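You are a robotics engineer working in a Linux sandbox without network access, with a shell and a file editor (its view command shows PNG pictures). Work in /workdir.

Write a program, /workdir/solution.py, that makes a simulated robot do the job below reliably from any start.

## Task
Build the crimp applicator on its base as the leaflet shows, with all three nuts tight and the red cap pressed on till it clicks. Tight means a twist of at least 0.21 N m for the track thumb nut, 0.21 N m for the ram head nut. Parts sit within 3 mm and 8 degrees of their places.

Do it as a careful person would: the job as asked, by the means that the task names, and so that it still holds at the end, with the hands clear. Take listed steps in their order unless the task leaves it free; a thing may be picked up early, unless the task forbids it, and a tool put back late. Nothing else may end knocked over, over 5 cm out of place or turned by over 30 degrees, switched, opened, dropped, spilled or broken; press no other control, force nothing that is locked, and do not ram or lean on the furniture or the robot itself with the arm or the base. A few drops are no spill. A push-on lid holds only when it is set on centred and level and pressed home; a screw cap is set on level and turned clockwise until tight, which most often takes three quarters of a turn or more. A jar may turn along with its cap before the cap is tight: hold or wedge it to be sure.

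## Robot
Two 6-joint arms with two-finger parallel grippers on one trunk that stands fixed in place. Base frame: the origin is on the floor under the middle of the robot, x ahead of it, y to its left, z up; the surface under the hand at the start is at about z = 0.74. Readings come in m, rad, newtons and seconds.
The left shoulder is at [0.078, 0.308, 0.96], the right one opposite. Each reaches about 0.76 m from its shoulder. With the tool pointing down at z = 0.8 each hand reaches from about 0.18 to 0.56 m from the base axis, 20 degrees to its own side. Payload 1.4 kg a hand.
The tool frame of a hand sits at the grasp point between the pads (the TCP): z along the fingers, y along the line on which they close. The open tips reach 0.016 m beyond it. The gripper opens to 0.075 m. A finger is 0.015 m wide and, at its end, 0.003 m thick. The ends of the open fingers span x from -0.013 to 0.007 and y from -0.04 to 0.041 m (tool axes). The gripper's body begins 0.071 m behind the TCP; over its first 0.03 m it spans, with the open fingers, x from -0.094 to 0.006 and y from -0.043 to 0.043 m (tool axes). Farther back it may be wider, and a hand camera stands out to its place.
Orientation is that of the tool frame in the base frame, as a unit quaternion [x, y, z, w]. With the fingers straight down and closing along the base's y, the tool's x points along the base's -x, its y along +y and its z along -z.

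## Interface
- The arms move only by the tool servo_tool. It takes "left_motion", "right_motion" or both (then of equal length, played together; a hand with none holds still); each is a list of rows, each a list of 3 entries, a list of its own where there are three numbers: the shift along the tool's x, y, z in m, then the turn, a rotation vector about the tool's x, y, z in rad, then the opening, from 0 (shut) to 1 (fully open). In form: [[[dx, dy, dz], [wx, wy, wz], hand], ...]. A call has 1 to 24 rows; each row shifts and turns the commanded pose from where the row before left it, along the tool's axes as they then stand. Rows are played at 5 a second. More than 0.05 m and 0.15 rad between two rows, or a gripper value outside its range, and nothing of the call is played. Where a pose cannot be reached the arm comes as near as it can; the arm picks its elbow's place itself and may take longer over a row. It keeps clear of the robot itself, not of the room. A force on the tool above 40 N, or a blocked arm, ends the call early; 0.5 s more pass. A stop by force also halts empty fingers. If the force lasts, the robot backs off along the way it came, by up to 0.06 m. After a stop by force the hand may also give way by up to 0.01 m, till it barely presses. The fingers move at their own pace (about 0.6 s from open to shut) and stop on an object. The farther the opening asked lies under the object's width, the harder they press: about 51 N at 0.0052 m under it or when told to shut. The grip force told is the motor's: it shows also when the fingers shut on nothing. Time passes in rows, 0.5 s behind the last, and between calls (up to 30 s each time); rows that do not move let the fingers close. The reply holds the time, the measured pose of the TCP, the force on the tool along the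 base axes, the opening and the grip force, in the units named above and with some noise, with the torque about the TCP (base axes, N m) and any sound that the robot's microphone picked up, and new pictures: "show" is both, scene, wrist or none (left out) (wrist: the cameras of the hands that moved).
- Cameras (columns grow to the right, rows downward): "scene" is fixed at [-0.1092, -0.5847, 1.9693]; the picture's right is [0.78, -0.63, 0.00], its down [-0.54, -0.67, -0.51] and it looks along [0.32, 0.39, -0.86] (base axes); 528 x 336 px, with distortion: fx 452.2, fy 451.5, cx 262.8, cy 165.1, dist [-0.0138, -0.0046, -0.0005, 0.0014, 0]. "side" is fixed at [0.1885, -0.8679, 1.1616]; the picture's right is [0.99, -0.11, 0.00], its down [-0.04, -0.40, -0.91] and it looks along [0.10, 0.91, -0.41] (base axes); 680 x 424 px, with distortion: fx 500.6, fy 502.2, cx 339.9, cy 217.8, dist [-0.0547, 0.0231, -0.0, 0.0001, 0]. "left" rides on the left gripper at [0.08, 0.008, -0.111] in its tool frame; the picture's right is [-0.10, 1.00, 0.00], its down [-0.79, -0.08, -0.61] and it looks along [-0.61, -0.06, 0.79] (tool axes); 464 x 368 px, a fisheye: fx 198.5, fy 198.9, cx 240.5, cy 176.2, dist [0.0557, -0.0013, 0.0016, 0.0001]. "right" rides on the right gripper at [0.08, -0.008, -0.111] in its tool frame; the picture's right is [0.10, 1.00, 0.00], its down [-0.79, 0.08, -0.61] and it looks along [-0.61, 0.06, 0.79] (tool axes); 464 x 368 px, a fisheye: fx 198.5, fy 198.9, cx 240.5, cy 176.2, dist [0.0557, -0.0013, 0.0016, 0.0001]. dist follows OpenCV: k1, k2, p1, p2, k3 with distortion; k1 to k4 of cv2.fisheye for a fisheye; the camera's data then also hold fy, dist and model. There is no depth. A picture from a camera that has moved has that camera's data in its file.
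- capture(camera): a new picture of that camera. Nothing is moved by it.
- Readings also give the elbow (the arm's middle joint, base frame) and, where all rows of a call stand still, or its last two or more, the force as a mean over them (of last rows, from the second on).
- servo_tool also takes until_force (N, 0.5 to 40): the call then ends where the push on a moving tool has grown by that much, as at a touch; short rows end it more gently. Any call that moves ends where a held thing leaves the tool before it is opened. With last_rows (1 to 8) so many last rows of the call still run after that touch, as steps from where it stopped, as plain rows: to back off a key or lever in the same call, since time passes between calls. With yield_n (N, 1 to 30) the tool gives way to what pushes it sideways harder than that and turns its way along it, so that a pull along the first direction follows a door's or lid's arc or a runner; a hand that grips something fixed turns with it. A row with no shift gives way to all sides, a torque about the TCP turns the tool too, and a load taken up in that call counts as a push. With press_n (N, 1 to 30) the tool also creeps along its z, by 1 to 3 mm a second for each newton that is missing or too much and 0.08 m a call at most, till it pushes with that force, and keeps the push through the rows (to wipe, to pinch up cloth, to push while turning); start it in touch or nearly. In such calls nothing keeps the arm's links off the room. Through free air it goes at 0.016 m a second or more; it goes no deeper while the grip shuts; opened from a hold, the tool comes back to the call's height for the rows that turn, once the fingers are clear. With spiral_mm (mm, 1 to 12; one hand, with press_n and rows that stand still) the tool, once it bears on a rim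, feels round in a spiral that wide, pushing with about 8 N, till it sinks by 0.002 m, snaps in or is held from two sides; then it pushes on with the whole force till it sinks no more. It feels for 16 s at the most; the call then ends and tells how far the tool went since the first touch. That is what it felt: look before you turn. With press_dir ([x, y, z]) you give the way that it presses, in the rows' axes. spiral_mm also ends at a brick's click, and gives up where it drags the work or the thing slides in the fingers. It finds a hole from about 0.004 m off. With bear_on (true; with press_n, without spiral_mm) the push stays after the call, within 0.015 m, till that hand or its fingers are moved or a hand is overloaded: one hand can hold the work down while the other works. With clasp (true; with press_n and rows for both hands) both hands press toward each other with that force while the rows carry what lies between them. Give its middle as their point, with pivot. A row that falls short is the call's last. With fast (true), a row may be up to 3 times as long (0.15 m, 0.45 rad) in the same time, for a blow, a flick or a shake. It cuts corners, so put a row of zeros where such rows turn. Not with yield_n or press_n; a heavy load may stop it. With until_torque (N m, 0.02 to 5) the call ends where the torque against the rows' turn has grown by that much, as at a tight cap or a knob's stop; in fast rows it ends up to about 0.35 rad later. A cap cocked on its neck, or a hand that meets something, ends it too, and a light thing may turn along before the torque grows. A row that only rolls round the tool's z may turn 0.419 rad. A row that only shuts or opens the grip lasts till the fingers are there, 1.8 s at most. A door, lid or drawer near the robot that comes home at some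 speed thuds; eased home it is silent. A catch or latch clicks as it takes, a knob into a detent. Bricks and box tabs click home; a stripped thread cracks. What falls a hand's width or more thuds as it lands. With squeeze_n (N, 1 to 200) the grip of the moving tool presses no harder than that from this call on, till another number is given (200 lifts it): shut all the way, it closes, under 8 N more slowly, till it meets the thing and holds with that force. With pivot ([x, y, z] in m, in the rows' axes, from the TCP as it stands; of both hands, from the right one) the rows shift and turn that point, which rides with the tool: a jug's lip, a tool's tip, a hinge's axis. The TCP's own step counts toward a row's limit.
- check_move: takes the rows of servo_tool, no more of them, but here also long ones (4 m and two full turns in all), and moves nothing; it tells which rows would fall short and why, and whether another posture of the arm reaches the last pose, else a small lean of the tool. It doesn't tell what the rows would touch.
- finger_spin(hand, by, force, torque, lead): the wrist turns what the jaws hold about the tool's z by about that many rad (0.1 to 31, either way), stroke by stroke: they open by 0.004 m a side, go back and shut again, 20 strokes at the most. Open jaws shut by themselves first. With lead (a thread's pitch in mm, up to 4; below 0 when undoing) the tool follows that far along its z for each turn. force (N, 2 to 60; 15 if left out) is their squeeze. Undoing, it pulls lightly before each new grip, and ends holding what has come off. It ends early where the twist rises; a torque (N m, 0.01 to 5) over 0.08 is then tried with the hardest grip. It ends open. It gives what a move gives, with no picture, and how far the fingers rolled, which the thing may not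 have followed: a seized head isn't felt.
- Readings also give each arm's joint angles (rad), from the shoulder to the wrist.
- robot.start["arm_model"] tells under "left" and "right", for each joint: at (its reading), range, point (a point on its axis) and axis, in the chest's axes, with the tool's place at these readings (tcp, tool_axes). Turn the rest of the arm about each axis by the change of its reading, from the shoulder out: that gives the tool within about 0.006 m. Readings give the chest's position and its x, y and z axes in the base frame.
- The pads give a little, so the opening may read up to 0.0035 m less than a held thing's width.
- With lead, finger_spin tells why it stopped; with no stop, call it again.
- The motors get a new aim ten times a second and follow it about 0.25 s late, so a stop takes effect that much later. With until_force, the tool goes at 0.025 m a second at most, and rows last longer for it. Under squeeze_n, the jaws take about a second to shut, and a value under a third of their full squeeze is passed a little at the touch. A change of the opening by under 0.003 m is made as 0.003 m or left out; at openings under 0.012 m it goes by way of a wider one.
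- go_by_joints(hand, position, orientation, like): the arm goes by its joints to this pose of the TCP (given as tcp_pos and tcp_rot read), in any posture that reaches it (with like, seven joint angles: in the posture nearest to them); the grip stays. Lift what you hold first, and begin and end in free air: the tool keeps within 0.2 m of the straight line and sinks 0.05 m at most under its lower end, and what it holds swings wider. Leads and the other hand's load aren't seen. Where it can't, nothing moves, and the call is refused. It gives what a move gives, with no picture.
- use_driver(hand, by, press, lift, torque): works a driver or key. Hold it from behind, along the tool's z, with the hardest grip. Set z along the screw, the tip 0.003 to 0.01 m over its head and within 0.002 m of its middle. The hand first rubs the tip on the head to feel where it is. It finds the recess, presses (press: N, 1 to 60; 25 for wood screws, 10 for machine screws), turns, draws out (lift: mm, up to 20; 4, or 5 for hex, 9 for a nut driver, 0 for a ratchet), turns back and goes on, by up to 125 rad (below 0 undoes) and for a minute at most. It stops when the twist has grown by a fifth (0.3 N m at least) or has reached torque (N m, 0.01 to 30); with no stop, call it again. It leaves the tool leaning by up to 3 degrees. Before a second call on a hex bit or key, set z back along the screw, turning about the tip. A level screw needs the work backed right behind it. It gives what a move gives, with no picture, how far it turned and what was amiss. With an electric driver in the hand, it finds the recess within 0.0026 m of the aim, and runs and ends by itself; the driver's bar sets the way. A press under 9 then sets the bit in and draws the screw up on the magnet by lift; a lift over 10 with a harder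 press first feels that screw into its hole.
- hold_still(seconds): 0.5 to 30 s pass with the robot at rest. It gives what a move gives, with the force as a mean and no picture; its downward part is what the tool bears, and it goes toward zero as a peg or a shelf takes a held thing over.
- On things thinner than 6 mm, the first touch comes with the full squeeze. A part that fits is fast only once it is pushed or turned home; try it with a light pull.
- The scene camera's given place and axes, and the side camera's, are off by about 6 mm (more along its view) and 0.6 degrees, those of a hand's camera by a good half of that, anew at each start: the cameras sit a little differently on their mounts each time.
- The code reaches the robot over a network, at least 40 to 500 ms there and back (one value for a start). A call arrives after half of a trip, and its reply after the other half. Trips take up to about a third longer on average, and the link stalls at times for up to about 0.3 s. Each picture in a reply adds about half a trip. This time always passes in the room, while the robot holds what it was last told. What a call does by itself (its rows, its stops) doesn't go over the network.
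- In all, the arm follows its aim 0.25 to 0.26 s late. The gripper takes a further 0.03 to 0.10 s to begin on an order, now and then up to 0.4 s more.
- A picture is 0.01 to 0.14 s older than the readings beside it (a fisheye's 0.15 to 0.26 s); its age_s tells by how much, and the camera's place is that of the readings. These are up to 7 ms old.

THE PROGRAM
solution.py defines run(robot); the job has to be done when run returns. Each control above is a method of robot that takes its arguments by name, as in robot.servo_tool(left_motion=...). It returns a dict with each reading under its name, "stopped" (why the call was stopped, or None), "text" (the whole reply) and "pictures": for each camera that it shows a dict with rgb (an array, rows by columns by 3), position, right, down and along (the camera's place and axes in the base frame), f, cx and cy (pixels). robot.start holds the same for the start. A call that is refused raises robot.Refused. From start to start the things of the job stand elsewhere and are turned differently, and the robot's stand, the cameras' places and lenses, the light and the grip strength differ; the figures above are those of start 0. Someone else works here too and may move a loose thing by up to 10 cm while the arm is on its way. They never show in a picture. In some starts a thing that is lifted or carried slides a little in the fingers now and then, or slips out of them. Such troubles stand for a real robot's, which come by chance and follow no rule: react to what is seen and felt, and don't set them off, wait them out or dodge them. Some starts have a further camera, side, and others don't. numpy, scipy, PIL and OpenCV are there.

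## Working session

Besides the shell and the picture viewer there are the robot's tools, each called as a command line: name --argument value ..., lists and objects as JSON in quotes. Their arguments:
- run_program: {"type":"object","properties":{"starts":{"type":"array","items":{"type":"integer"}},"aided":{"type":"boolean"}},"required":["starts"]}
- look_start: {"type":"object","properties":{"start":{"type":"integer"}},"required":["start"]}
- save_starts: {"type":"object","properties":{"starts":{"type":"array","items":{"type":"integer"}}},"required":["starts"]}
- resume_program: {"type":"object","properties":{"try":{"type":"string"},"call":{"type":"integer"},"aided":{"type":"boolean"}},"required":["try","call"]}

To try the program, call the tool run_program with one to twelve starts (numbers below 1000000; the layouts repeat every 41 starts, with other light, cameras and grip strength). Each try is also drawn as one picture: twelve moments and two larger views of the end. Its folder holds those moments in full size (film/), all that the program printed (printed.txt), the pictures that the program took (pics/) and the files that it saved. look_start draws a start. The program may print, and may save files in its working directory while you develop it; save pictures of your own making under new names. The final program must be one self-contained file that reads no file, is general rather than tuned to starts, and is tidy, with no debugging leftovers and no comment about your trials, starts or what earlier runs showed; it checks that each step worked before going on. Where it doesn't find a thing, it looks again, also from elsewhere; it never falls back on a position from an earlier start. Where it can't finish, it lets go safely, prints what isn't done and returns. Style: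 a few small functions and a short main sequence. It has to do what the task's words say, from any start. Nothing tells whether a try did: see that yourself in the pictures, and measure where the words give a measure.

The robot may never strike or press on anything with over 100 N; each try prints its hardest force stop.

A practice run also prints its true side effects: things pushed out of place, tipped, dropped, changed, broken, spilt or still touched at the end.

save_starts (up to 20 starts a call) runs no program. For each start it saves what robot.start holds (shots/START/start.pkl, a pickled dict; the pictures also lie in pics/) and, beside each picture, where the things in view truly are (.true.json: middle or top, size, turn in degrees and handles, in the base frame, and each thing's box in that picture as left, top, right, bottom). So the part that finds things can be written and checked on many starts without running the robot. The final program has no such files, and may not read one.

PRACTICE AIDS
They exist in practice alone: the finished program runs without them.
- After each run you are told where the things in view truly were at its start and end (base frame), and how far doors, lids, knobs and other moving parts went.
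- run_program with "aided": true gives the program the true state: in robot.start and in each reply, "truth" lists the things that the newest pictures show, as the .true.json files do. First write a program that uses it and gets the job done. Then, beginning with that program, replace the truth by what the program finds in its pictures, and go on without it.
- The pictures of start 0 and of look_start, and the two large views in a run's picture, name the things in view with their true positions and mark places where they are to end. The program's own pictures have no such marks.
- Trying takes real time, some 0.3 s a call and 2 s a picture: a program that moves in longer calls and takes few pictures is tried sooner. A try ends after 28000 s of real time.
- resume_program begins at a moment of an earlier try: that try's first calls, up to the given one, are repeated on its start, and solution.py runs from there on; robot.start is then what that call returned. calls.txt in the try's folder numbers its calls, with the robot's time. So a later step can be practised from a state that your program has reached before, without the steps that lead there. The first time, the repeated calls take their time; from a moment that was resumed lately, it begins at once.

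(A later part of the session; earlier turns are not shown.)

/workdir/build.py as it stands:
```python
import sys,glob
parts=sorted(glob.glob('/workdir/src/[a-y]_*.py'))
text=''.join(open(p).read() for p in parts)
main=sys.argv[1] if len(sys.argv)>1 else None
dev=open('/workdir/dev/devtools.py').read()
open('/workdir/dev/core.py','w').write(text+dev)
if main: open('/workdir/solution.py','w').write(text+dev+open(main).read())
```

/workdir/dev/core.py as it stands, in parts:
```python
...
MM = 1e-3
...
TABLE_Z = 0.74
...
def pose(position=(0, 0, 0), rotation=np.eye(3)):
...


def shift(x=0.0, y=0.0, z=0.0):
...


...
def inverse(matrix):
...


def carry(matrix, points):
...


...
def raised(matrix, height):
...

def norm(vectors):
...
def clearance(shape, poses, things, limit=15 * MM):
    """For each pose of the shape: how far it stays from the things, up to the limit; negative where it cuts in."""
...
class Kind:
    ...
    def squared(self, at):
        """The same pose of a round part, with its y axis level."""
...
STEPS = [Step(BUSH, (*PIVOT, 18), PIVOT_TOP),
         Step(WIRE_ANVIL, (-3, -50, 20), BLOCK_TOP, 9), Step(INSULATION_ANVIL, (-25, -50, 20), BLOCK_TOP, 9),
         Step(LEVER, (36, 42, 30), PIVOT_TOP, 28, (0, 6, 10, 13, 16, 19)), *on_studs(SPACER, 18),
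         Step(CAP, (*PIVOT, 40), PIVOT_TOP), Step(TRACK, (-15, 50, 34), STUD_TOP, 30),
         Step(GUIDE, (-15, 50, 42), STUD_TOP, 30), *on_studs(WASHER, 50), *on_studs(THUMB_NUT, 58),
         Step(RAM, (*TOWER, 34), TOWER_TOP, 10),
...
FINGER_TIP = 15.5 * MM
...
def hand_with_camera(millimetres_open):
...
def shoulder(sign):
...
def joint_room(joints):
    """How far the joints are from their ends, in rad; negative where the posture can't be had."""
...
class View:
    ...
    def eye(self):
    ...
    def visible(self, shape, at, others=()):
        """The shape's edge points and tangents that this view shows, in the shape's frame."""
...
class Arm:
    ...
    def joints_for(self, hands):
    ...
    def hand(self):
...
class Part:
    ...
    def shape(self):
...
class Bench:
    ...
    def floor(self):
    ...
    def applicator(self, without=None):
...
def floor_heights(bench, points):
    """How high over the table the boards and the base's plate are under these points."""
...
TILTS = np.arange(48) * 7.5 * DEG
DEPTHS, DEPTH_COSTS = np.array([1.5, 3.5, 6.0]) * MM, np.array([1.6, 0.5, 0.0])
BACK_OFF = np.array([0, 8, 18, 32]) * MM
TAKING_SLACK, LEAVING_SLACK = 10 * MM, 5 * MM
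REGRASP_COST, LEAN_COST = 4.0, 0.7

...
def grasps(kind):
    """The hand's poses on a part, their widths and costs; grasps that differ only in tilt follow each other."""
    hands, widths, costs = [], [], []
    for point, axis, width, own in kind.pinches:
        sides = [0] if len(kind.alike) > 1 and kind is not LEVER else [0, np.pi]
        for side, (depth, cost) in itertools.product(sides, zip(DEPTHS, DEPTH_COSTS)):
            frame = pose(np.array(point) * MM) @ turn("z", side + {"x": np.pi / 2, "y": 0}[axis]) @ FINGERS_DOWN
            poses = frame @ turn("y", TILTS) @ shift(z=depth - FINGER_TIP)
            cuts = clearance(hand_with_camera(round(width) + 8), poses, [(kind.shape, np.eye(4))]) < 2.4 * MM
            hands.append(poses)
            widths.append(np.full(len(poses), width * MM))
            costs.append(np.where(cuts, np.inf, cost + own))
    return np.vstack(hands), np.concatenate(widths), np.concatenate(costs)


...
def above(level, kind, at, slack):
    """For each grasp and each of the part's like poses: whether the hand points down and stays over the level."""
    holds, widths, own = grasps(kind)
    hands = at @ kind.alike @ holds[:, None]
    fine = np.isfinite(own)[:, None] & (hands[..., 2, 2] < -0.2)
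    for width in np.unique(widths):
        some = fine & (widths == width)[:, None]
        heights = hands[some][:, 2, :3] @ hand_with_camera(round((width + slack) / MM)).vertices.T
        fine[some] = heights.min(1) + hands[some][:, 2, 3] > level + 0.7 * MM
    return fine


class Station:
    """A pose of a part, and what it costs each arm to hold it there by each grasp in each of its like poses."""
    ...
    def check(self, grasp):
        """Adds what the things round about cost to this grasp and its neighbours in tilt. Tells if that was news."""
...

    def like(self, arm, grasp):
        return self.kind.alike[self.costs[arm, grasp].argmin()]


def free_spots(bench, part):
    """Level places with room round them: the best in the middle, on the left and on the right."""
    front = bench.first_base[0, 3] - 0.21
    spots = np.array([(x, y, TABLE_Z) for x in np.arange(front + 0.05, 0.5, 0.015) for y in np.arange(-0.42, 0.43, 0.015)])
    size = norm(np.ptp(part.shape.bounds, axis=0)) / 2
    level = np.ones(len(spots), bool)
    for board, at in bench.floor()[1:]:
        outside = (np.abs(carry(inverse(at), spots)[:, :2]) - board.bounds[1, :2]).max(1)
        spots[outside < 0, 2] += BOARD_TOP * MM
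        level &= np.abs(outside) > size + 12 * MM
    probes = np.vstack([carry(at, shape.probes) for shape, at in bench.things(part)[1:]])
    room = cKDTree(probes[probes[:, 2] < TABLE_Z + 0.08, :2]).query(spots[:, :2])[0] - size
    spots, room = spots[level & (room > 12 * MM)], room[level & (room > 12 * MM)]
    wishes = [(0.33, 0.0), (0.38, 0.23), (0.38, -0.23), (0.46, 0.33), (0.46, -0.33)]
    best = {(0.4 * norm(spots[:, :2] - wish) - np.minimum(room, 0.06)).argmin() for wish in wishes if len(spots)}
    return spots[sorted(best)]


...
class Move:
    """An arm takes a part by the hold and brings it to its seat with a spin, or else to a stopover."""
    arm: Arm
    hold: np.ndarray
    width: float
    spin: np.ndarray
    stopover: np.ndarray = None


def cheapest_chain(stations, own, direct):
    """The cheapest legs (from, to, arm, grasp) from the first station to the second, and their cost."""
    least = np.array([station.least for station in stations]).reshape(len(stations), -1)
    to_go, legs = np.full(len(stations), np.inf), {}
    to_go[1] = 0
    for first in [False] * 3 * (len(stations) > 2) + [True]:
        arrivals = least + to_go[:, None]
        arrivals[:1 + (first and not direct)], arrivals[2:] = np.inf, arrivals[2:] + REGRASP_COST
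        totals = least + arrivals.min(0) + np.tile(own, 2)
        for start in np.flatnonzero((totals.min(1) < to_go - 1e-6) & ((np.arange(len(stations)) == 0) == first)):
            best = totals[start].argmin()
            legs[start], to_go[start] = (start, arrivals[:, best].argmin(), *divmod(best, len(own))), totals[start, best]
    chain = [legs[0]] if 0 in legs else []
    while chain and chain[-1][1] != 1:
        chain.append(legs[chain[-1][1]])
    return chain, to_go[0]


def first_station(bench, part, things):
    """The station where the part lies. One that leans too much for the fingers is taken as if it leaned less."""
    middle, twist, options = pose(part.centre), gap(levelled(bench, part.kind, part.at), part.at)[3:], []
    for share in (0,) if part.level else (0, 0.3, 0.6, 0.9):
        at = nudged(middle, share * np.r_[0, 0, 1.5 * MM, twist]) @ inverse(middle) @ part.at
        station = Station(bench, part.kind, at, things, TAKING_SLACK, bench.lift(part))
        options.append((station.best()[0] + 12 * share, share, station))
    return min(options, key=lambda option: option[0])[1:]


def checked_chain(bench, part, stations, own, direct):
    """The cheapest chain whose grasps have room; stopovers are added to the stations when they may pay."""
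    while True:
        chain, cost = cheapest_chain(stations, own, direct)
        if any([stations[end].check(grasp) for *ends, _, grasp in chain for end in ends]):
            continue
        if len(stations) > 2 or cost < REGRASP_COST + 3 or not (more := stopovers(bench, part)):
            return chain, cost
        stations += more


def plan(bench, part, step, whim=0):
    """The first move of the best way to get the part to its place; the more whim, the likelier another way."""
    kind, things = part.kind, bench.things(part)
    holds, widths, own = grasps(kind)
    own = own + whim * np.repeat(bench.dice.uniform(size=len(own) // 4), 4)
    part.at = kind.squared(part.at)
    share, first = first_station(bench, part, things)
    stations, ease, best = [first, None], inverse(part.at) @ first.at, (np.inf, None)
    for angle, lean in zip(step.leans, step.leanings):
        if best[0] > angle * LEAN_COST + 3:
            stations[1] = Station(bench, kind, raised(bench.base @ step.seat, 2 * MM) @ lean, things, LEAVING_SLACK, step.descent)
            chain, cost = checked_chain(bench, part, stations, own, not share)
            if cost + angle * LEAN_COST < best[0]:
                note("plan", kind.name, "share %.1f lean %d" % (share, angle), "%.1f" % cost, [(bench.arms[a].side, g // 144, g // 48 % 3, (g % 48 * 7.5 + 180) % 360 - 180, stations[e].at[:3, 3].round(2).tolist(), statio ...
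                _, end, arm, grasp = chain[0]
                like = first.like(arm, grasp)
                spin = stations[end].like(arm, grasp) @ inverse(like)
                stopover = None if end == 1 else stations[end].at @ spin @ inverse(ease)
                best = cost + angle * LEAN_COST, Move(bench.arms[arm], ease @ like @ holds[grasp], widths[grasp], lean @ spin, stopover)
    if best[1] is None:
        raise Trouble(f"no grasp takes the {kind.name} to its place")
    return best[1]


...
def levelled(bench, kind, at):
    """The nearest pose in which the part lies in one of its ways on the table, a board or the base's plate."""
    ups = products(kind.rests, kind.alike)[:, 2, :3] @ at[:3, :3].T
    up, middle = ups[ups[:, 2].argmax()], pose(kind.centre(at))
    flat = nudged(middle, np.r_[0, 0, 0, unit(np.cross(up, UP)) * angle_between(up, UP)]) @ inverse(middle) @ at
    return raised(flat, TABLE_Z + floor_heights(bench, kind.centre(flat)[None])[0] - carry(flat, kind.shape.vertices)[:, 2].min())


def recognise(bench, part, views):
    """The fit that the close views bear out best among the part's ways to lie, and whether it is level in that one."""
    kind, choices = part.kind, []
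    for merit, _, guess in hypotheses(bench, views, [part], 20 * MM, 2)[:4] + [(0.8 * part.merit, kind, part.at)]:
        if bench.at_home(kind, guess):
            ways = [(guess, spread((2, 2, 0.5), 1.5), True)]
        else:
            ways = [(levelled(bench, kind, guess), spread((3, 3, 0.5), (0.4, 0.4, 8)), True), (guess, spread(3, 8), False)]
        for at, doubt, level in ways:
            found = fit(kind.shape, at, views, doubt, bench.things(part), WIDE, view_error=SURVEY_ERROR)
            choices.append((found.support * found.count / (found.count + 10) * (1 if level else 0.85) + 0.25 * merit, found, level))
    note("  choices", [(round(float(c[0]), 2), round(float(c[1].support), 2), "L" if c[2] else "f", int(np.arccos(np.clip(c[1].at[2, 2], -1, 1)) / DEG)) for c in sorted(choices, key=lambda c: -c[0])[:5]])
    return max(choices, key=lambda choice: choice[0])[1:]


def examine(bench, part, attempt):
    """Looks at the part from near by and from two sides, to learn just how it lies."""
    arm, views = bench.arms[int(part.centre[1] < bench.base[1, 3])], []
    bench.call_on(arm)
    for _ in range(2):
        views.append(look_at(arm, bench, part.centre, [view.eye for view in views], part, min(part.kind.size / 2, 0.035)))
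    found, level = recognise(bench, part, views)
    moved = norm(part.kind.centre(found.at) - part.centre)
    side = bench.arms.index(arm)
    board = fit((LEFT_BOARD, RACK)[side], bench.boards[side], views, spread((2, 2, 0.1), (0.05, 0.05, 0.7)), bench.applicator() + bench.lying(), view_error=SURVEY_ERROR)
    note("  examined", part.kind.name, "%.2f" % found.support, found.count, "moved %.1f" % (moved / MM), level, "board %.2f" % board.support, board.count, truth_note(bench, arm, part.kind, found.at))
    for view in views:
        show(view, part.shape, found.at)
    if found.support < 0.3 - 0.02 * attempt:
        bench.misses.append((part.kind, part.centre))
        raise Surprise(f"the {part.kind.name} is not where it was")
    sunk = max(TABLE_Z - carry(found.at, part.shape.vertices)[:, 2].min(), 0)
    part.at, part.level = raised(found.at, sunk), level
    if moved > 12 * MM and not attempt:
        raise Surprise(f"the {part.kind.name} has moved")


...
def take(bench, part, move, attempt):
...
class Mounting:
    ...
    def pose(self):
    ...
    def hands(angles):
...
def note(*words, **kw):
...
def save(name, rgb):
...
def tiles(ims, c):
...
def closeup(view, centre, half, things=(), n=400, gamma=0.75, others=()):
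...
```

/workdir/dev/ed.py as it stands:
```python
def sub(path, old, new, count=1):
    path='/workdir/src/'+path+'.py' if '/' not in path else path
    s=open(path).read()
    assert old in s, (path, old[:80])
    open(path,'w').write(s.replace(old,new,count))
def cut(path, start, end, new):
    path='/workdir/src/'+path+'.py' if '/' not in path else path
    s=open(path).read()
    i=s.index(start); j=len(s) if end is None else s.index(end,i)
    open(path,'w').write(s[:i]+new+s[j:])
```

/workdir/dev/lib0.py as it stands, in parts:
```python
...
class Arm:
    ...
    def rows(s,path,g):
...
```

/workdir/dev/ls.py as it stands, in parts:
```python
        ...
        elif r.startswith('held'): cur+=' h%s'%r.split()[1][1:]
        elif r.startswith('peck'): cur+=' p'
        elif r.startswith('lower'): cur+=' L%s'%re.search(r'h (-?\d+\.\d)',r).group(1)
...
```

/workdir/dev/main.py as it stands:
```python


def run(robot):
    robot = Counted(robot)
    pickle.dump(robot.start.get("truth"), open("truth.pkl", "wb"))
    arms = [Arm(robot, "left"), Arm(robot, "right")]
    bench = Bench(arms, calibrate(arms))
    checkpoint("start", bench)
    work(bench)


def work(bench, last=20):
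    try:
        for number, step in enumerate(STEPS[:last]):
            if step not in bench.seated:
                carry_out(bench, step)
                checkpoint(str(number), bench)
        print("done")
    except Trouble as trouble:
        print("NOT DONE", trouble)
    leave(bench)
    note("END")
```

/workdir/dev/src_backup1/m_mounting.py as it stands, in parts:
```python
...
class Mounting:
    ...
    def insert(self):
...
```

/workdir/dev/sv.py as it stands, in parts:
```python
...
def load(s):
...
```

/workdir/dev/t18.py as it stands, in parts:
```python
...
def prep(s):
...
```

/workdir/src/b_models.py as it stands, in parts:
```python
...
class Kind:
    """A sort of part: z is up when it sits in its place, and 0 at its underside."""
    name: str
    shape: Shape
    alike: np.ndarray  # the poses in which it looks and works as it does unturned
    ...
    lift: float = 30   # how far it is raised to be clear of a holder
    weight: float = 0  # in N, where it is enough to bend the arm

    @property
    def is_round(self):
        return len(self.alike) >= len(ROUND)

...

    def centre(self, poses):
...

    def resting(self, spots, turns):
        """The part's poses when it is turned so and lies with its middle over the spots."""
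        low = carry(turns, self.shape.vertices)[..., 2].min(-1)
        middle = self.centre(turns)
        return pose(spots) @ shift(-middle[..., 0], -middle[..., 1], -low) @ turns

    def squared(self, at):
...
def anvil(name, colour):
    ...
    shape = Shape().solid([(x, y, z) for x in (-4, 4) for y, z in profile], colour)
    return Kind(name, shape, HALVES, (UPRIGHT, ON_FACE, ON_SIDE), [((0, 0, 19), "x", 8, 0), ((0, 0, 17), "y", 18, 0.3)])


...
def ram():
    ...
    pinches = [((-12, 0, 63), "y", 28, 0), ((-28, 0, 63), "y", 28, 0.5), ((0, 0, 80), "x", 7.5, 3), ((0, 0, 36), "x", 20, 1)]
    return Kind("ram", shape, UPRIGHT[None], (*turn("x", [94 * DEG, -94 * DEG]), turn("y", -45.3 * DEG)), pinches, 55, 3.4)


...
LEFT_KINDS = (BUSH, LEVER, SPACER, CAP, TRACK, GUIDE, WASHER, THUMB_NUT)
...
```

```bash
cd /workdir/dev && cat > t25.py <<'EOF'
from t18 import *
import core
def setup(s,i):
    b,views,truth=prep(s)
    b.loose=[Part(st.kind,np.eye(4)) for st in STEPS]
    for p,x in zip(b.loose,pickle.load(open(f'/tmp/surv{s}.pkl','rb'))): p.at,p.merit,p.level=x
    for st in STEPS[:i]:
        b.loose.remove(max((p for p in b.loose if p.kind is st.kind),key=lambda p:p.merit)); b.seated.append(st)
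    st=STEPS[i]
    return b,views,st,max((p for p in b.loose if p.kind is st.kind),key=lambda p:p.merit)
def ranges(S):
    for g in range(0,len(S.checked),12): S.check(g)
    out=[]
    for a in (0,1):
        for fam in range(len(S.checked)//48):
            c=S.least[a,fam*48:fam*48+48]+grasps(S.kind)[2][fam*48:fam*48+48]
            t=[(k*7.5+180)%360-180 for k in np.flatnonzero(np.isfinite(c))]
            if t: out.append('%s%d.%d[%.0f..%.0f]%.0f'%('LR'[a],fam//3,fam%3,min(t),max(t),c.min()))
    return ' '.join(out)
if __name__=='__main__':
  ims=[]
  for a in sys.argv[1:]:
    s,i=map(int,a.split(':'))
    b,views,st,p=setup(s,i)
    things=b.things(p); p.at=p.kind.squared(p.at)
    share,F=first_station(b,p,things)
    S=Station(b,st.kind,raised(b.base@st.seat,2*MM),things,LEAVING_SLACK,st.descent)
    print(s,st.kind.name,p.centre,'merit %.2f'%p.merit,'rows',len(F.rows),np.isfinite(F.postures).sum(1),'\n  first',ranges(F),'\n  seat',ranges(S),'\n  spots',free_spots(b,p)[:,:2].round(2).tolist())
    v=min(views,key=lambda v: norm(v.eye-p.centre)+(len(v.visible(p.shape,p.at,things)[0])<0.3*len(p.shape.points)))
    ims.append(closeup(v,p.centre,0.07,[(p.shape,p.at)],240))
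  save('/workdir/v/a.png',tiles(ims,6))
EOF
OMP_NUM_THREADS=1 python t25.py 2:4 2:5 2:16 23:16 30:4 30:5 30:6 30:16 30:17 33:5 33:7 33:19 8:19 9:2 9:16 9:17 0:1 4:1
```

```text
2 track spacer [0.35 0.2  0.75] merit 0.95 rows 876 [476 242] 
  first L0.0[-180..172]2 L0.1[-180..172]1 L0.2[-180..158]0 R0.0[-180..172]2 R0.1[-180..172]1 R0.2[-180..172]0 
  seat L0.0[-180..165]2 L0.1[-180..165]2 L0.2[-180..165]3 R0.0[-52..150]3 R0.1[-52..150]3 R0.2[-52..150]5 
  spots [[0.39, 0.0], [0.39, 0.21], [0.4, -0.3], [0.4, -0.25], [0.49, 0.42]]
2 track spacer [0.33 0.31 0.75] merit 0.69 rows 272 [128   0] 
  first L0.0[-112..120]2 L0.1[-112..120]1 L0.2[-112..112]0 
  seat L0.0[-165..158]3 L0.1[-165..158]2 L0.2[-165..158]4 R0.0[-158..158]3 R0.1[-158..158]2 R0.2[-158..158]4 
  spots [[0.39, 0.0], [0.39, 0.21], [0.4, -0.3], [0.4, -0.25], [0.49, 0.42]]
2 wire dial [ 0.44 -0.14  0.74] merit 0.66 rows 240 [  3 140] 
  first L0.0[-22..-22]3 R0.0[-22..30]2 R0.1[0..8]1 
  seat L0.0[-75..-45]4 L0.1[-75..-45]3 L0.2[-75..-45]3 R0.0[-75..68]3 R0.1[-75..60]2 R0.2[-75..52]1 
  spots [[0.39, 0.0], [0.4, 0.23], [0.43, -0.24], [0.46, 0.33]]
23 wire dial [ 0.38 -0.07  0.74] merit 0.72 rows 216 [ 98 130] 
  first  
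  seat L0.0[-75..60]2 L0.1[-75..60]1 L0.2[-75..60]1 R0.0[-75..68]3 R0.1[-75..68]2 R0.2[-75..60]1 
  spots [[0.32, 0.0], [0.38, -0.12], [0.38, 0.27], [0.46, -0.39], [0.46, 0.33]]
30 track spacer [0.45 0.09 0.75] merit 0.85 rows 272 [94 40] 
  first L0.0[-135..112]2 L0.1[-135..112]1 L0.2[-128..105]0 R0.0[-135..90]2 R0.1[-135..90]1 R0.2[-135..68]1 
  seat L0.0[-150..150]3 L0.1[-150..150]3 L0.2[-150..150]4 R0.0[-52..142]4 R0.1[-52..142]4 R0.2[-52..142]5 
  spots [[0.42, -0.36], [0.42, -0.24], [0.42, 0.0], [0.44, 0.15], [0.5, 0.42]]
30 track spacer [0.4  0.2  0.75] merit 0.78 rows 784 [392  82] 
  first L0.0[-180..172]2 L0.1[-180..172]1 L0.2[-180..172]0 R0.0[-180..165]2 R0.1[-165..165]1 R0.2[-15..165]2 
  seat L0.0[-52..150]3 L0.1[-52..150]3 L0.2[-52..150]5 R0.0[-158..150]3 R0.1[-158..150]3 R0.2[-158..150]4 
  spots [[0.42, -0.36], [0.42, -0.24], [0.42, 0.0], [0.44, 0.15], [0.5, 0.42]]
30 red cap [0.69 0.05 0.75] merit 0.85 rows 508 [0 0] 
  first  
  seat L0.0[-60..-38]5 L0.1[-60..-38]5 L0.2[-60..-38]7 R0.0[-60..-45]6 R0.1[-60..-45]6 R0.2[-60..-45]8 
  spots [[0.42, -0.36], [0.42, -0.24], [0.42, 0.0], [0.44, 0.15], [0.5, 0.42]]
30 wire dial [ 0.49 -0.2   0.75] merit 0.78 rows 879 [ 18 458] 
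  first R0.0[-22..38]2 R0.1[0..8]1 
  seat L0.0[-75..-52]5 L0.1[-75..-52]4 L0.2[-75..-52]4 R0.0[-75..-30]3 R0.1[-75..-30]2 R0.2[-75..-38]1 
  spots [[0.42, -0.15], [0.42, 0.0], [0.44, -0.24], [0.45, 0.23], [0.45, 0.32]]
30 insulation dial [ 0.47 -0.31  0.75] merit 0.98 rows 875 [  0 484] 
  first R0.0[-22..30]2 R0.1[0..0]1 
  seat L0.0[-75..-52]8 L0.1[-75..-52]9 L0.2[-75..-52]11 R0.0[-75..75]6 R0.1[-75..75]7 R0.2[-75..75]10 
  spots [[0.42, 0.0], [0.44, -0.27], [0.44, -0.24], [0.45, 0.23], [0.45, 0.33]]
33 track spacer [0.34 0.25 0.75] merit 0.71 rows 790 [374  42] 
  first L0.0[-180..172]2 L0.1[-172..60]1 L0.2[-172..52]0 R0.0[-165..158]2 R0.1[-165..150]1 
  seat L0.0[-172..165]2 L0.1[-172..165]2 L0.2[-172..165]3 R0.0[-150..158]3 R0.1[-150..158]2 R0.2[-150..158]3 
  spots [[0.37, -0.34], [0.37, 0.0], [0.39, -0.22], [0.39, 0.2], [0.4, 0.38]]
33 feed track [0.34 0.34 0.75] merit 0.87 rows 100 [85  0] 
  first  
  seat L0.0[8..45]3 L0.1[8..45]2 L0.2[8..38]1 L1.0[-60..-15]2 L1.1[-52..-15]1 L1.2[-52..-15]1 L2.0[8..38]3 L2.1[8..38]2 L2.2[8..38]2 L3.0[-60..-22]3 L3.1[-52..-22]2 L3.2[-52..-22]1 L4.0[0..45]3 L4.1[0..45]2 L4.2[0..45]1 L5.0[-60..-15]3 L5.1[-52..-15]2 L5.2[-52..-15]1 R0.0[-52..-38]3 R0.1[-52..-38]2 R0.2[-52..-38]1 R2.0[-45..-30]3 R2.1[-45..-30]2 R2.2[-45..-30]2 R4.0[-52..-38]4 R4.1[-52..-38]3 R4.2[-52..-38]3 
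  spots [[0.37, -0.04], [0.37, 0.0], [0.37, 0.08]]
33 head nut [ 0.29 -0.4   0.75] merit 0.84 rows 288 [  0 196] 
  first R0.0[-180..172]2 R0.1[-180..-165]1 
  seat L0.0[-75..-38]3 L0.1[-75..-38]3 L0.2[-75..-38]3 R0.0[-75..60]3 R0.1[-75..60]2 R0.2[-75..60]2 
  spots [[0.37, 0.0], [0.39, -0.21], [0.39, 0.23], [0.4, -0.21], [0.46, 0.33]]
8 head nut [ 0.42 -0.44  0.75] merit 0.99 rows 864 [  0 490] 
  first  
  seat L0.0[-75..68]3 L0.1[-75..68]2 L0.2[-75..68]3 R0.0[-75..75]2 R0.1[-75..75]1 R0.2[-75..75]1 
  spots [[0.34, 0.0], [0.37, -0.24], [0.38, -0.22], [0.38, 0.23], [0.46, 0.33]]
9 insulation anvil [ 0.66 -0.31  0.76] merit 0.42 rows 68 [ 0 51] 
  first  
  seat L1.0[-60..-45]6 L1.1[-60..-45]6 L1.2[-60..-45]8 R0.0[-30..22]3 R0.1[-30..22]2 R0.2[-30..22]2 R1.0[-60..-15]4 R1.1[-60..-15]4 R1.2[-60..-15]6 
  spots [[0.43, -0.34], [0.43, -0.15], [0.43, 0.0], [0.43, 0.08], [0.49, 0.42]]
9 wire dial [ 0.5  -0.26  0.75] merit 0.86 rows 879 [  0 463] 
  first R0.0[-22..38]2 R0.1[0..8]1 
  seat L0.0[-75..-52]5 L0.1[-75..-52]4 L0.2[-75..-52]3 R0.0[-75..-38]3 R0.1[-75..-38]2 R0.2[-75..-38]1 
  spots [[0.43, -0.13], [0.43, 0.0], [0.46, 0.23], [0.46, 0.33], [0.49, -0.24]]
9 insulation dial [ 0.39 -0.27  0.75] merit 0.92 rows 387 [  0 193] 
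  first R0.0[-22..52]2 R0.1[-22..45]1 R0.2[22..30]0 
  seat L0.0[-75..-52]8 L0.1[-75..-52]8 L0.2[-75..-52]11 R0.0[-75..-38]6 R0.1[-75..-38]7 R0.2[-75..-38]10 
  spots [[0.43, 0.0], [0.44, -0.27], [0.44, -0.22], [0.44, 0.23], [0.46, 0.33]]
0 wire anvil [ 0.43 -0.16  0.76] merit 0.94 rows 167 [21 90] 
  first R1.0[-15..-15]13 
  seat L1.0[-60..-30]5 L1.1[-60..-30]5 L1.2[-60..-38]8 R1.0[-60..-30]5 R1.1[-60..-30]5 R1.2[-60..-38]8 
  spots [[0.3, 0.0], [0.32, -0.24], [0.41, 0.24], [0.44, -0.42], [0.47, 0.3]]
4 wire anvil [ 0.36 -0.01  0.75] merit 0.83 rows 70 [27 27] 
  first L0.0[60..90]3 L0.1[60..90]2 L0.2[60..90]1 R0.0[-128..-82]3 R0.1[-128..-90]2 R0.2[-128..-98]2 
  seat L1.0[-60..-30]5 L1.1[-60..-30]5 L1.2[-60..-38]8 R1.0[-60..-30]5 R1.1[-60..-30]5 R1.2[-60..-38]8 
  spots [[0.3, -0.33], [0.3, 0.02], [0.3, 0.18], [0.46, -0.34], [0.49, 0.33]]
```

View /workdir/v/a.png

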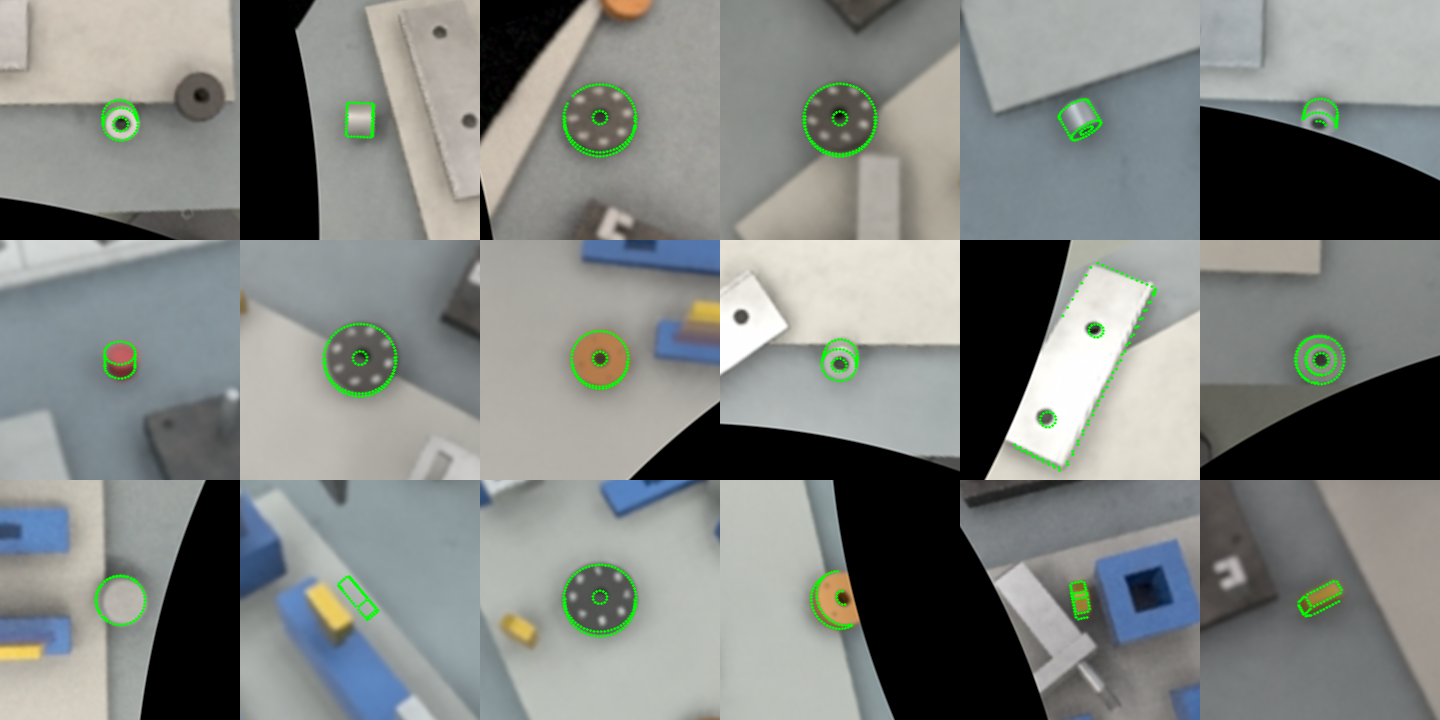

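```bash
cd /workdir && cat > /tmp/e4.py <<'EOF'
import sys; sys.path.insert(0,'/workdir/dev')
from ed import *
sub('i_planning','DEPTHS, DEPTH_COSTS = np.array([1.5, 3.5, 6.0]) * MM, np.array([1.6, 0.5, 0.0])\n',
'# Where on the pads a part is pinched: x and the way up from the tip, in mm, and the cost.\nPAD_SPOTS = ((0.5, 1.5, 1.6), (0.5, 3.5, 0.5), (0, 6, 0), (3.7, 2, 2.6))\n')
sub('i_planning','for side, (depth, cost) in itertools.product(sides, zip(DEPTHS, DEPTH_COSTS)):','for side, (x, depth, cost) in itertools.product(sides, PAD_SPOTS):')
sub('i_planning','shift(z=depth - FINGER_TIP)','shift(-x * MM, 0, depth * MM - FINGER_TIP)')
sub('i_planning','REGRASP_COST, LEAN_COST = 4.0, 0.7','REGRASP_COST, LEAN_COST, SLOP_COST = 4.0, 0.7, 1.5')
cut('i_planning','def cheapest_chain(','def first_station(','''def cheapest_chain(stations, own, direct):
    """The cheapest legs from the first station to the second, and their cost.

    A leg is (from, to, arm, grasp on taking, grasp on leaving). The two grasps differ where the part is let go
    of while it leans a little, to settle by itself.
    """
    least, slop = np.array([station.least for station in stations]), stations[0].kind.slop
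    numbers, slops = np.arange(len(own)), np.arange(-slop, slop + 1)
    neighbours = numbers - numbers % len(TILTS) + (numbers + slops[:, None]) % len(TILTS)
    leavings = least[:, None, :, :].take(neighbours, -1)[:, 0] + SLOP_COST * np.abs(slops)[:, None] + REGRASP_COST
    leavings[1] = np.where(slops[:, None] == 0, least[1][:, None], np.inf)
    to_go, legs, best_leavings = np.full(len(stations), np.inf), {}, leavings.min(2)
    to_go[1] = 0
    for first in [False] * 3 * (len(stations) > 2) + [True]:
        arrivals = best_leavings + to_go[:, None, None]
        arrivals[:1 + (first and not direct)] = np.inf
        totals = least + arrivals.min(0) + own
        for start in np.flatnonzero((totals.min((1, 2)) < to_go - 1e-6) & ((np.arange(len(stations)) == 0) == first)):
            arm, grasp = divmod(totals[start].argmin(), len(own))
            end = arrivals[:, arm, grasp].argmin()
            legs[start] = start, end, arm, grasp, neighbours[leavings[end, arm, :, grasp].argmin(), grasp]
            to_go[start] = totals[start, arm, grasp]
    chain = [legs[0]] if 0 in legs else []
    while chain and chain[-1][1] != 1:
        chain.append(legs[chain[-1][1]])
    return chain, to_go[0]


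''')
sub('i_planning','least[:, None, :, :].take(neighbours, -1)[:, 0]','least[..., neighbours]')
sub('i_planning','if any([stations[end].check(grasp) for *ends, _, grasp in chain for end in ends]):','if any([stations[start].check(taking) | stations[end].check(leaving) for start, end, _, taking, leaving in chain]):')
cut('i_planning','                note("plan"','    if best[1] is None','''                note("plan", kind.name, "share %.1f lean %d" % (share, angle), "%.1f" % cost, [(bench.arms[a].side, g // 192, g // 48 % 4, (g % 48 * 7.5 + 180) % 360 - 180, h - g, stations[e].at[:3, 3].round(2).tolist(), stations[e].at[2, :3].round(1).tolist()) for _, e, a, g, h in np.array(chain).tolist()])
                _, end, arm, taking, leaving = chain[0]
                hold = inverse(part.at) @ first.hand(arm, taking)
                move, there = Move(bench.arms[arm], hold, widths[taking]), stations[end].hand(arm, leaving) @ inverse(hold)
                if end == 1:
                    move.spin = inverse(seat) @ there
                else:
                    move.stopover = raised(there, lowest(kind, stations[end].at) - lowest(kind, there))
                best = cost + angle * LEAN_COST, move
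''')
sub('i_planning','stations, ease, best = [first, None], inverse(part.at) @ first.at, (np.inf, None)','stations, seat, best = [first, None], raised(bench.base @ step.seat, 2 * MM), (np.inf, None)')
sub('i_planning','Station(bench, kind, raised(bench.base @ step.seat, 2 * MM) @ lean,','Station(bench, kind, seat @ lean,')
sub('i_planning','    holds, widths, own = grasps(kind)\n    own = own + whim','    _, widths, own = grasps(kind)\n    own = own + whim')
cut('i_planning','    def like(self','\n\ndef free_spots','''    def hand(self, arm, grasp):
        return self.at @ self.kind.alike[self.costs[arm, grasp].argmin()] @ grasps(self.kind)[0][grasp]
''')
sub('i_planning','    spin: np.ndarray\n','    spin: np.ndarray = None\n')
sub('i_planning','lowest(kind, stations[end].at) - lowest(kind, there)','kind.lowest(stations[end].at) - kind.lowest(there)')
sub('b_models','''    def resting(self, spots, turns):
        """The part's poses when it is turned so and lies with its middle over the spots."""
        low = carry(turns, self.shape.vertices)[..., 2].min(-1)
        middle = self.centre(turns)
        return pose(spots) @ shift(-middle[..., 0], -middle[..., 1], -low) @ turns
''','''    def lowest(self, poses):
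        return carry(poses, self.shape.vertices)[..., 2].min(-1)

    def resting(self, spots, turns):
        """The part's poses when it is turned so and lies with its middle over the spots."""
        middle = self.centre(turns)
        return pose(spots) @ shift(-middle[..., 0], -middle[..., 1], -self.lowest(turns)) @ turns
''')
sub('b_models','''    weight: float = 0  # in N, where it is enough to bend the arm
''','''    weight: float = 0  # in N, where it is enough to bend the arm
    slop: int = 2      # by how many steps of tilt it may lean when let go of, and still settle as meant
''')
sub('b_models','((0, 0, 17), "y", 18, 0.3)])','((0, 0, 17), "y", 18, 0.3)], slop=1)')
sub('b_models','pinches, 55, 3.4)','pinches, 55, 3.4, 0)')
sub('j_looking','''    sunk = max(TABLE_Z - carry(found.at, part.shape.vertices)[:, 2].min(), 0)
    part.at, part.level = raised(found.at, sunk), level
''','''    part.at, part.level = raised(found.at, max(TABLE_Z - part.kind.lowest(found.at), 0)), level
''')
sub('j_looking','- carry(flat, kind.shape.vertices)[:, 2].min())','- kind.lowest(flat))')
sub('j_looking','''            choices.append((found.support * found.count / (found.count + 10) * (1 if level else 0.85) + 0.25 * merit, found, level))
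''','''            sunk = clearance(kind.shape, found.at[None], bench.floor() + bench.applicator()[:1])[0] < -3.5 * MM
            likelihood = 0.6 if sunk else 1 if level else 0.85
            choices.append((likelihood * found.support * found.count / (found.count + 10) + 0.25 * merit, found, level))
''')
EOF
python /tmp/e4.py && python build.py dev/main.py && cd dev && rm /tmp/surv*.pkl && sed -i 's/fam\/\/3,fam%3/fam\/\/4,fam%4/' t25.py && OMP_NUM_THREADS=1 python t24.py 2>&1 | tail -30
```

```text
0 x=0.43 31s wire anvil t0   c18.0 r | ram t86f   c13.6 ll
1 x=0.49 25s 
2 x=0.55 25s feed lever t0   c10.5 ll | track spacer t90   c21.8 ll | ram t46   c11.6 r
11 x=0.42 31s ram t93   c16.0 lr
13 x=0.48 28s wire anvil t0   c15.6 r
17 x=0.48 25s wire anvil t0   c10.0 rr | ram t91f   c13.8 rl
23 x=0.48 26s insulation anvil t90   c14.2 rr | ram t83f   c12.8 ll
26 x=0.48 27s wire anvil t0   c10.6 rr | ram t94   c12.5 rl
30 x=0.58 15s feed lever t0 NONE [-54. 419.   5.] | track spacer t90   c13.2 rl | red cap t0 NONE [107. 102.   6.] | strip guide t0   c14.3 l
33 x=0.53 28s wire anvil t0   c11.7 rr | feed lever t0   c10.1 ll | track spacer t90   c11.1 ll | feed track t1 NONE [-196.  324.    6.] | ram t94   c14.5 rl | head nut t180   c15.1 rl
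37 x=0.48 28s wire anvil t0   c10.0 rl
4 x=0.44 30s wire anvil t90   c20.0 lll
7 x=0.53 23s wire anvil t90   c18.1 rrr | feed lever t11f   c10.2 ll
8 x=0.48 31s wire anvil t0   c13.0 rl | ram t93   c13.3 rl | head nut t0 NONE [ -70. -420.    8.]
9 x=0.59 21s insulation anvil t89f NONE [  74. -265.   16.] | feed lever t28f share 0.3 lean 13 c13.5 lr | feed track t0   c10.1 ll | strip guide t0   c10.4 l | insulation dial t25f   c12.9 rr
```

```bash
cd /workdir/dev && cat > t26.py <<'EOF'
from t25 import *
ims=[]
for a in sys.argv[1:]:
    s,i=map(int,a.split(':'))
    b,views,st,p=setup(s,i)
    things=b.things(p); p.at=p.kind.squared(p.at)
    share,F=first_station(b,p,things)
    print(s,p.kind.name,p.centre,p.level,'board',carry(inverse(b.boards[p.kind not in LEFT_KINDS]),p.centre)/MM,'floor',clearance(p.shape,p.at[None],b.floor())/MM,len(F.rows),np.isfinite(F.postures).sum(1))
    H=F.hands[np.isfinite(F.postures).any(0)]
    w=round(grasps(p.kind)[1][0]/MM)+10
    if len(H): print([(k,int((clearance(hand_with_camera(w),H,[t])<0.7*MM).sum())) for k,t in enumerate(b.floor()+things) if (clearance(hand_with_camera(w),H,[t])<0.7*MM).any()],len(H))
    else:
        for arm in b.arms:
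            r=joint_room(arm.joints_for(F.hands)); k=r.argmax(); print(arm.side,r.max(),arm.joints_for(F.hands[k]),joint_room(arm.joints_for(raised(F.hands[k],0.03))), F.rows[k], norm(p.centre-shoulder(arm.sign)))
    T=pickle.load(open(f'/workdir/runs/{RUNS[s]}/truth.pkl','rb'))
    print([(t['centre'],t['tilt']) for t in T if p.kind.name in t['name']], T[0]['centre'], b.base[:3,3])
    for v in sorted(views,key=lambda v: norm(v.eye-p.centre)+(len(v.visible(p.shape,p.at,things)[0])<0.3*len(p.shape.points)))[:3]:
        ims.append(closeup(v,p.centre,0.05,[(p.shape,p.at)],240))
save('/workdir/v/a.png',tiles(ims,6))
EOF
OMP_NUM_THREADS=1 python t26.py 30:3 30:6 33:7 8:19
```

```text
30 feed lever [0.54 0.37 0.75] True board [ -3.07 137.78   5.06] floor [-2.68] 268 [74  0]
[(1, 74)] 74
[([0.531, 0.388, 0.75], 32)] [0.585, -0.03, 0.778] [ 0.58 -0.05  0.74]
30 red cap [0.69 0.05 0.75] True board [ 157.86 -179.27    6.27] floor [-0.] 796 [0 0]
left -0.01502060181090692 [-0.32  1.5   0.4   0.49  0.11  0.07] -0.05027342263235657 [42 10] 0.7139589765429913
right -1.0 [nan nan nan nan nan nan] -1.0 [0 0] 0.7568668361478701
[] [0.585, -0.03, 0.778] [ 0.58 -0.05  0.74]
33 feed track [0.34 0.34 0.75] True board [-144.86   43.71    5.57] floor [-2.84] 164 [130   0]
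[(1, 130), (16, 5)] 130
[([0.342, 0.343, 0.752], 8)] [0.535, 0.02, 0.778] [0.53 0.01 0.74]
8 head nut [ 0.42 -0.44  0.75] True board [ -19.89 -136.15    7.5 ] floor [-2.9] 1176 [  0 664]
[(2, 660), (5, 162), (6, 108)] 664
[] [0.485, -0.03, 0.778] [ 0.48 -0.02  0.74]
```

View /workdir/v/a.png

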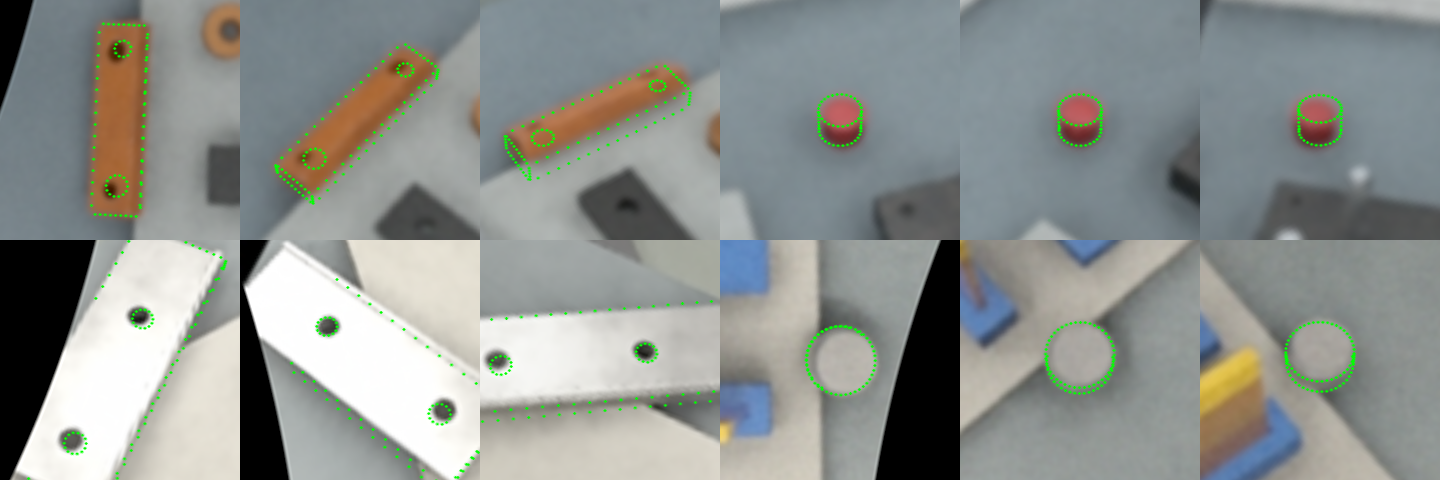

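```bash
cd /workdir && cat > /tmp/e5.py <<'EOF'
import sys; sys.path.insert(0,'/workdir/dev')
from ed import *
sub('j_looking','''            sunk = clearance(kind.shape, found.at[None], bench.floor() + bench.applicator()[:1])[0] < -3.5 * MM
''','''            points = carry(found.at, kind.shape.filling)
            sunk = np.mean(points[:, 2] < TABLE_Z + floor_heights(bench, points) - 2.5 * MM) > 0.06
''')
sub('/workdir/dev/ls.py',"elif r.startswith('peck')","elif r.startswith('depth by'): cur+=' d'+r.split()[-1]\n        elif r.startswith('TRUE'): cur+=' E%.0f'%max(abs(float(x)) for x in r[r.index('[')+1:-1].split()[:2])\n        elif r.startswith('peck')")
EOF
python /tmp/e5.py && python build.py dev/main.py && python -c "
import pickle
s=pickle.load(open('shots/37/start.pkl','rb')); print([j['range'] for j in s['arm_model']['left']['joints']] if 'joints' in s['arm_model']['left'] else s['arm_model']['left'])"
```

```text
{'at': [0.77807, 0.32358, 0.0, 1.31772, 1.49732, 1.57533, 0.77388], 'range': [[-2.58309, 3.01942], [-1.53589, 2.05949], [0.0, 0.0], [0.03491, 3.05433], [-1.53589, 1.53589], [0.03491, 3.10669], [-2.05949, 2.05949]], 'point': [[0.06, 0.3, -0.0409], [0.0742, 0.2859, 0.0], [0.0742, 0.2859, 0.0], [0.134, 0.227, 0.2503], [0.3111, 0.0525, 0.2929], [0.3394, 0.0247, 0.219], [0.3115, 0.0524, 0.1836]], 'axis': [[0.0, 0.0, -1.0], [0.7019, 0.7123, 0.0], [0.0, 0.0, 0.0], [0.7019, 0.7123, 0.0], [0.7019, 0.7123, 0.0], [0.7123, -0.7019, 0.0029], [-0.0052, -0.0012, 1.0]], 'slides': [False, False, False, False, False, False, False], 'tcp': [0.2682, 0.0528, 0.0523], 'tool_axes': [[-1.0, 0.0042, -0.0052], [0.0042, 1.0, 0.0012], [0.0052, 0.0012, -1.0]]}
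```

run_program --starts '[37,4]' --aided true

```text
start 37: the program ran to its end; ended at 1779 s after 741 calls; force stops 1, the hardest at 40 N; side effects: none; picture: runs/038_start37/film.png
truly, at the start (base frame, m): applicator base middle [0.485, 0.02, 0.778], turned -90.0 degrees; track spacer middle [0.335, 0.26, 0.756], turned -90.0 degrees; drag washer middle [0.397, 0.243, 0.752], turned 79.0 degrees; track spacer middle [0.291, 0.175, 0.752], turned -166.0 degrees; drag washer middle [0.359, 0.185, 0.752], turned -70.0 degrees; feed track middle [0.292, 0.355, 0.751], turned 90.0 degrees; strip guide middle [0.41, 0.355, 0.752], turned -90.0 degrees; pivot bush middle [0.532, 0.205, 0.754], turned 174.0 degrees; feed lever middle [0.504, 0.34, 0.753], turned 4.0 degrees; applicator ram middle [0.486, -0.175, 0.8], turned -90.0 degrees; wire anvil middle [0.321, -0.177, 0.761], turned -50.0 degrees; wire crimper middle [0.527, -0.265, 0.779], turned -90.0 degrees; insulation anvil middle [0.282, -0.282, 0.753], turned 137.0 degrees; insulation crimper middle [0.527, -0.335, 0.779], turned -90.0 degrees; wire dial middle [0.384, -0.122, 0.751], turned -105.0 degrees; insulation dial middle [0.408, -0.19, 0.753], turned 18.0 degrees
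truly, at the end (base frame, m): applicator base middle [0.433, 0.002, 0.778], turned -118.0 degrees; track spacer middle [0.458, 0.08, 0.766], turned -34.0 degrees; drag washer middle [0.458, 0.08, 0.794], turned 13.0 degrees; track spacer middle [0.429, 0.026, 0.766], turned -24.0 degrees; drag washer middle [0.43, 0.027, 0.794], turned -144.0 degrees; feed track middle [0.438, 0.044, 0.779], turned -118.0 degrees; strip guide middle [0.443, 0.053, 0.786], turned 62.0 degrees; pivot bush middle [0.498, 0.046, 0.764], turned -23.0 degrees; feed lever middle [0.485, 0.023, 0.775], turned -118.0 degrees; applicator ram middle [0.414, -0.044, 0.824], turned -119.0 degrees; wire anvil middle [0.407, -0.041, 0.773], turned -118.0 degrees; wire crimper middle [0.407, -0.04, 0.827], turned -119.0 degrees; insulation anvil middle [0.387, -0.03, 0.773], turned -118.0 degrees; insulation crimper middle [0.388, -0.029, 0.826], turned -119.0 degrees; wire dial middle [0.438, -0.057, 0.847], turned 137.0 degrees; insulation dial middle [0.437, -0.056, 0.857], turned 163.0 degrees
strip guide: the strip guide is not in its seat
head nut: the right arm can't reach there
head nut: the head nut is not between the fingers
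head nut: the right arm was stopped
head nut: the head nut is not between the fingers
head nut: the right arm was stopped
done

start 4: the program ran to its end; ended at 1986 s after 866 calls; force stops 0; side effects: none; picture: runs/038_start4/film.png
truly, at the start (base frame, m): applicator base middle [0.432, 0.125, 0.778], turned -91.0 degrees; track spacer middle [0.289, 0.376, 0.756], turned -154.0 degrees; drag washer middle [0.345, 0.36, 0.752], turned -90.0 degrees; track spacer middle [0.269, 0.327, 0.756], turned -12.0 degrees; drag washer middle [0.323, 0.265, 0.749], turned -67.0 degrees; feed track middle [0.255, 0.456, 0.753], turned 175.0 degrees; strip guide middle [0.36, 0.455, 0.752], turned -90.0 degrees; pivot bush middle [0.477, 0.36, 0.754], turned -90.0 degrees; feed lever middle [0.455, 0.509, 0.753], turned 44.0 degrees; applicator ram middle [0.436, -0.075, 0.8], turned -90.0 degrees; wire anvil middle [0.359, 0.0, 0.749], turned 92.0 degrees; wire crimper middle [0.477, -0.165, 0.779], turned -90.0 degrees; insulation anvil middle [0.265, -0.178, 0.761], turned 60.0 degrees; insulation crimper middle [0.477, -0.235, 0.779], turned -90.0 degrees; wire dial middle [0.264, -0.073, 0.753], turned -17.0 degrees; insulation dial middle [0.316, -0.135, 0.753], turned 56.0 degrees
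truly, at the end (base frame, m): applicator base middle [0.432, 0.125, 0.778], turned -91.0 degrees; track spacer middle [0.417, 0.145, 0.766], turned -122.0 degrees; drag washer middle [0.418, 0.205, 0.794], turned 175.0 degrees; track spacer middle [0.418, 0.205, 0.766], turned 21.0 degrees; drag washer middle [0.417, 0.146, 0.794], turned -72.0 degrees; feed track middle [0.417, 0.165, 0.779], turned -91.0 degrees; strip guide middle [0.418, 0.175, 0.786], turned 89.0 degrees; pivot bush middle [0.469, 0.195, 0.764], turned -121.0 degrees; feed lever middle [0.468, 0.168, 0.775], turned -91.0 degrees; applicator ram middle [0.435, 0.075, 0.824], turned -91.0 degrees; wire anvil middle [0.428, 0.076, 0.773], turned -91.0 degrees; wire crimper middle [0.427, 0.075, 0.826], turned -91.0 degrees; insulation anvil middle [0.406, 0.075, 0.773], turned 89.0 degrees; insulation crimper middle [0.406, 0.076, 0.826], turned -90.0 degrees; wire dial middle [0.462, 0.075, 0.847], turned 35.0 degrees; insulation dial middle [0.461, 0.075, 0.857], turned 71.0 degrees
insulation dial: the insulation dial is not where it was
head nut: the head nut is not where it was
head nut: the head nut is not where it was
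head nut: the head nut is not under the hand
head nut: the head nut is not under the hand
head nut: the fingers missed their hold
head nut: the fingers missed their hold
head nut: the fingers missed their hold
head nut: the fingers missed their hold
NOT DONE gave up on the head nut
```

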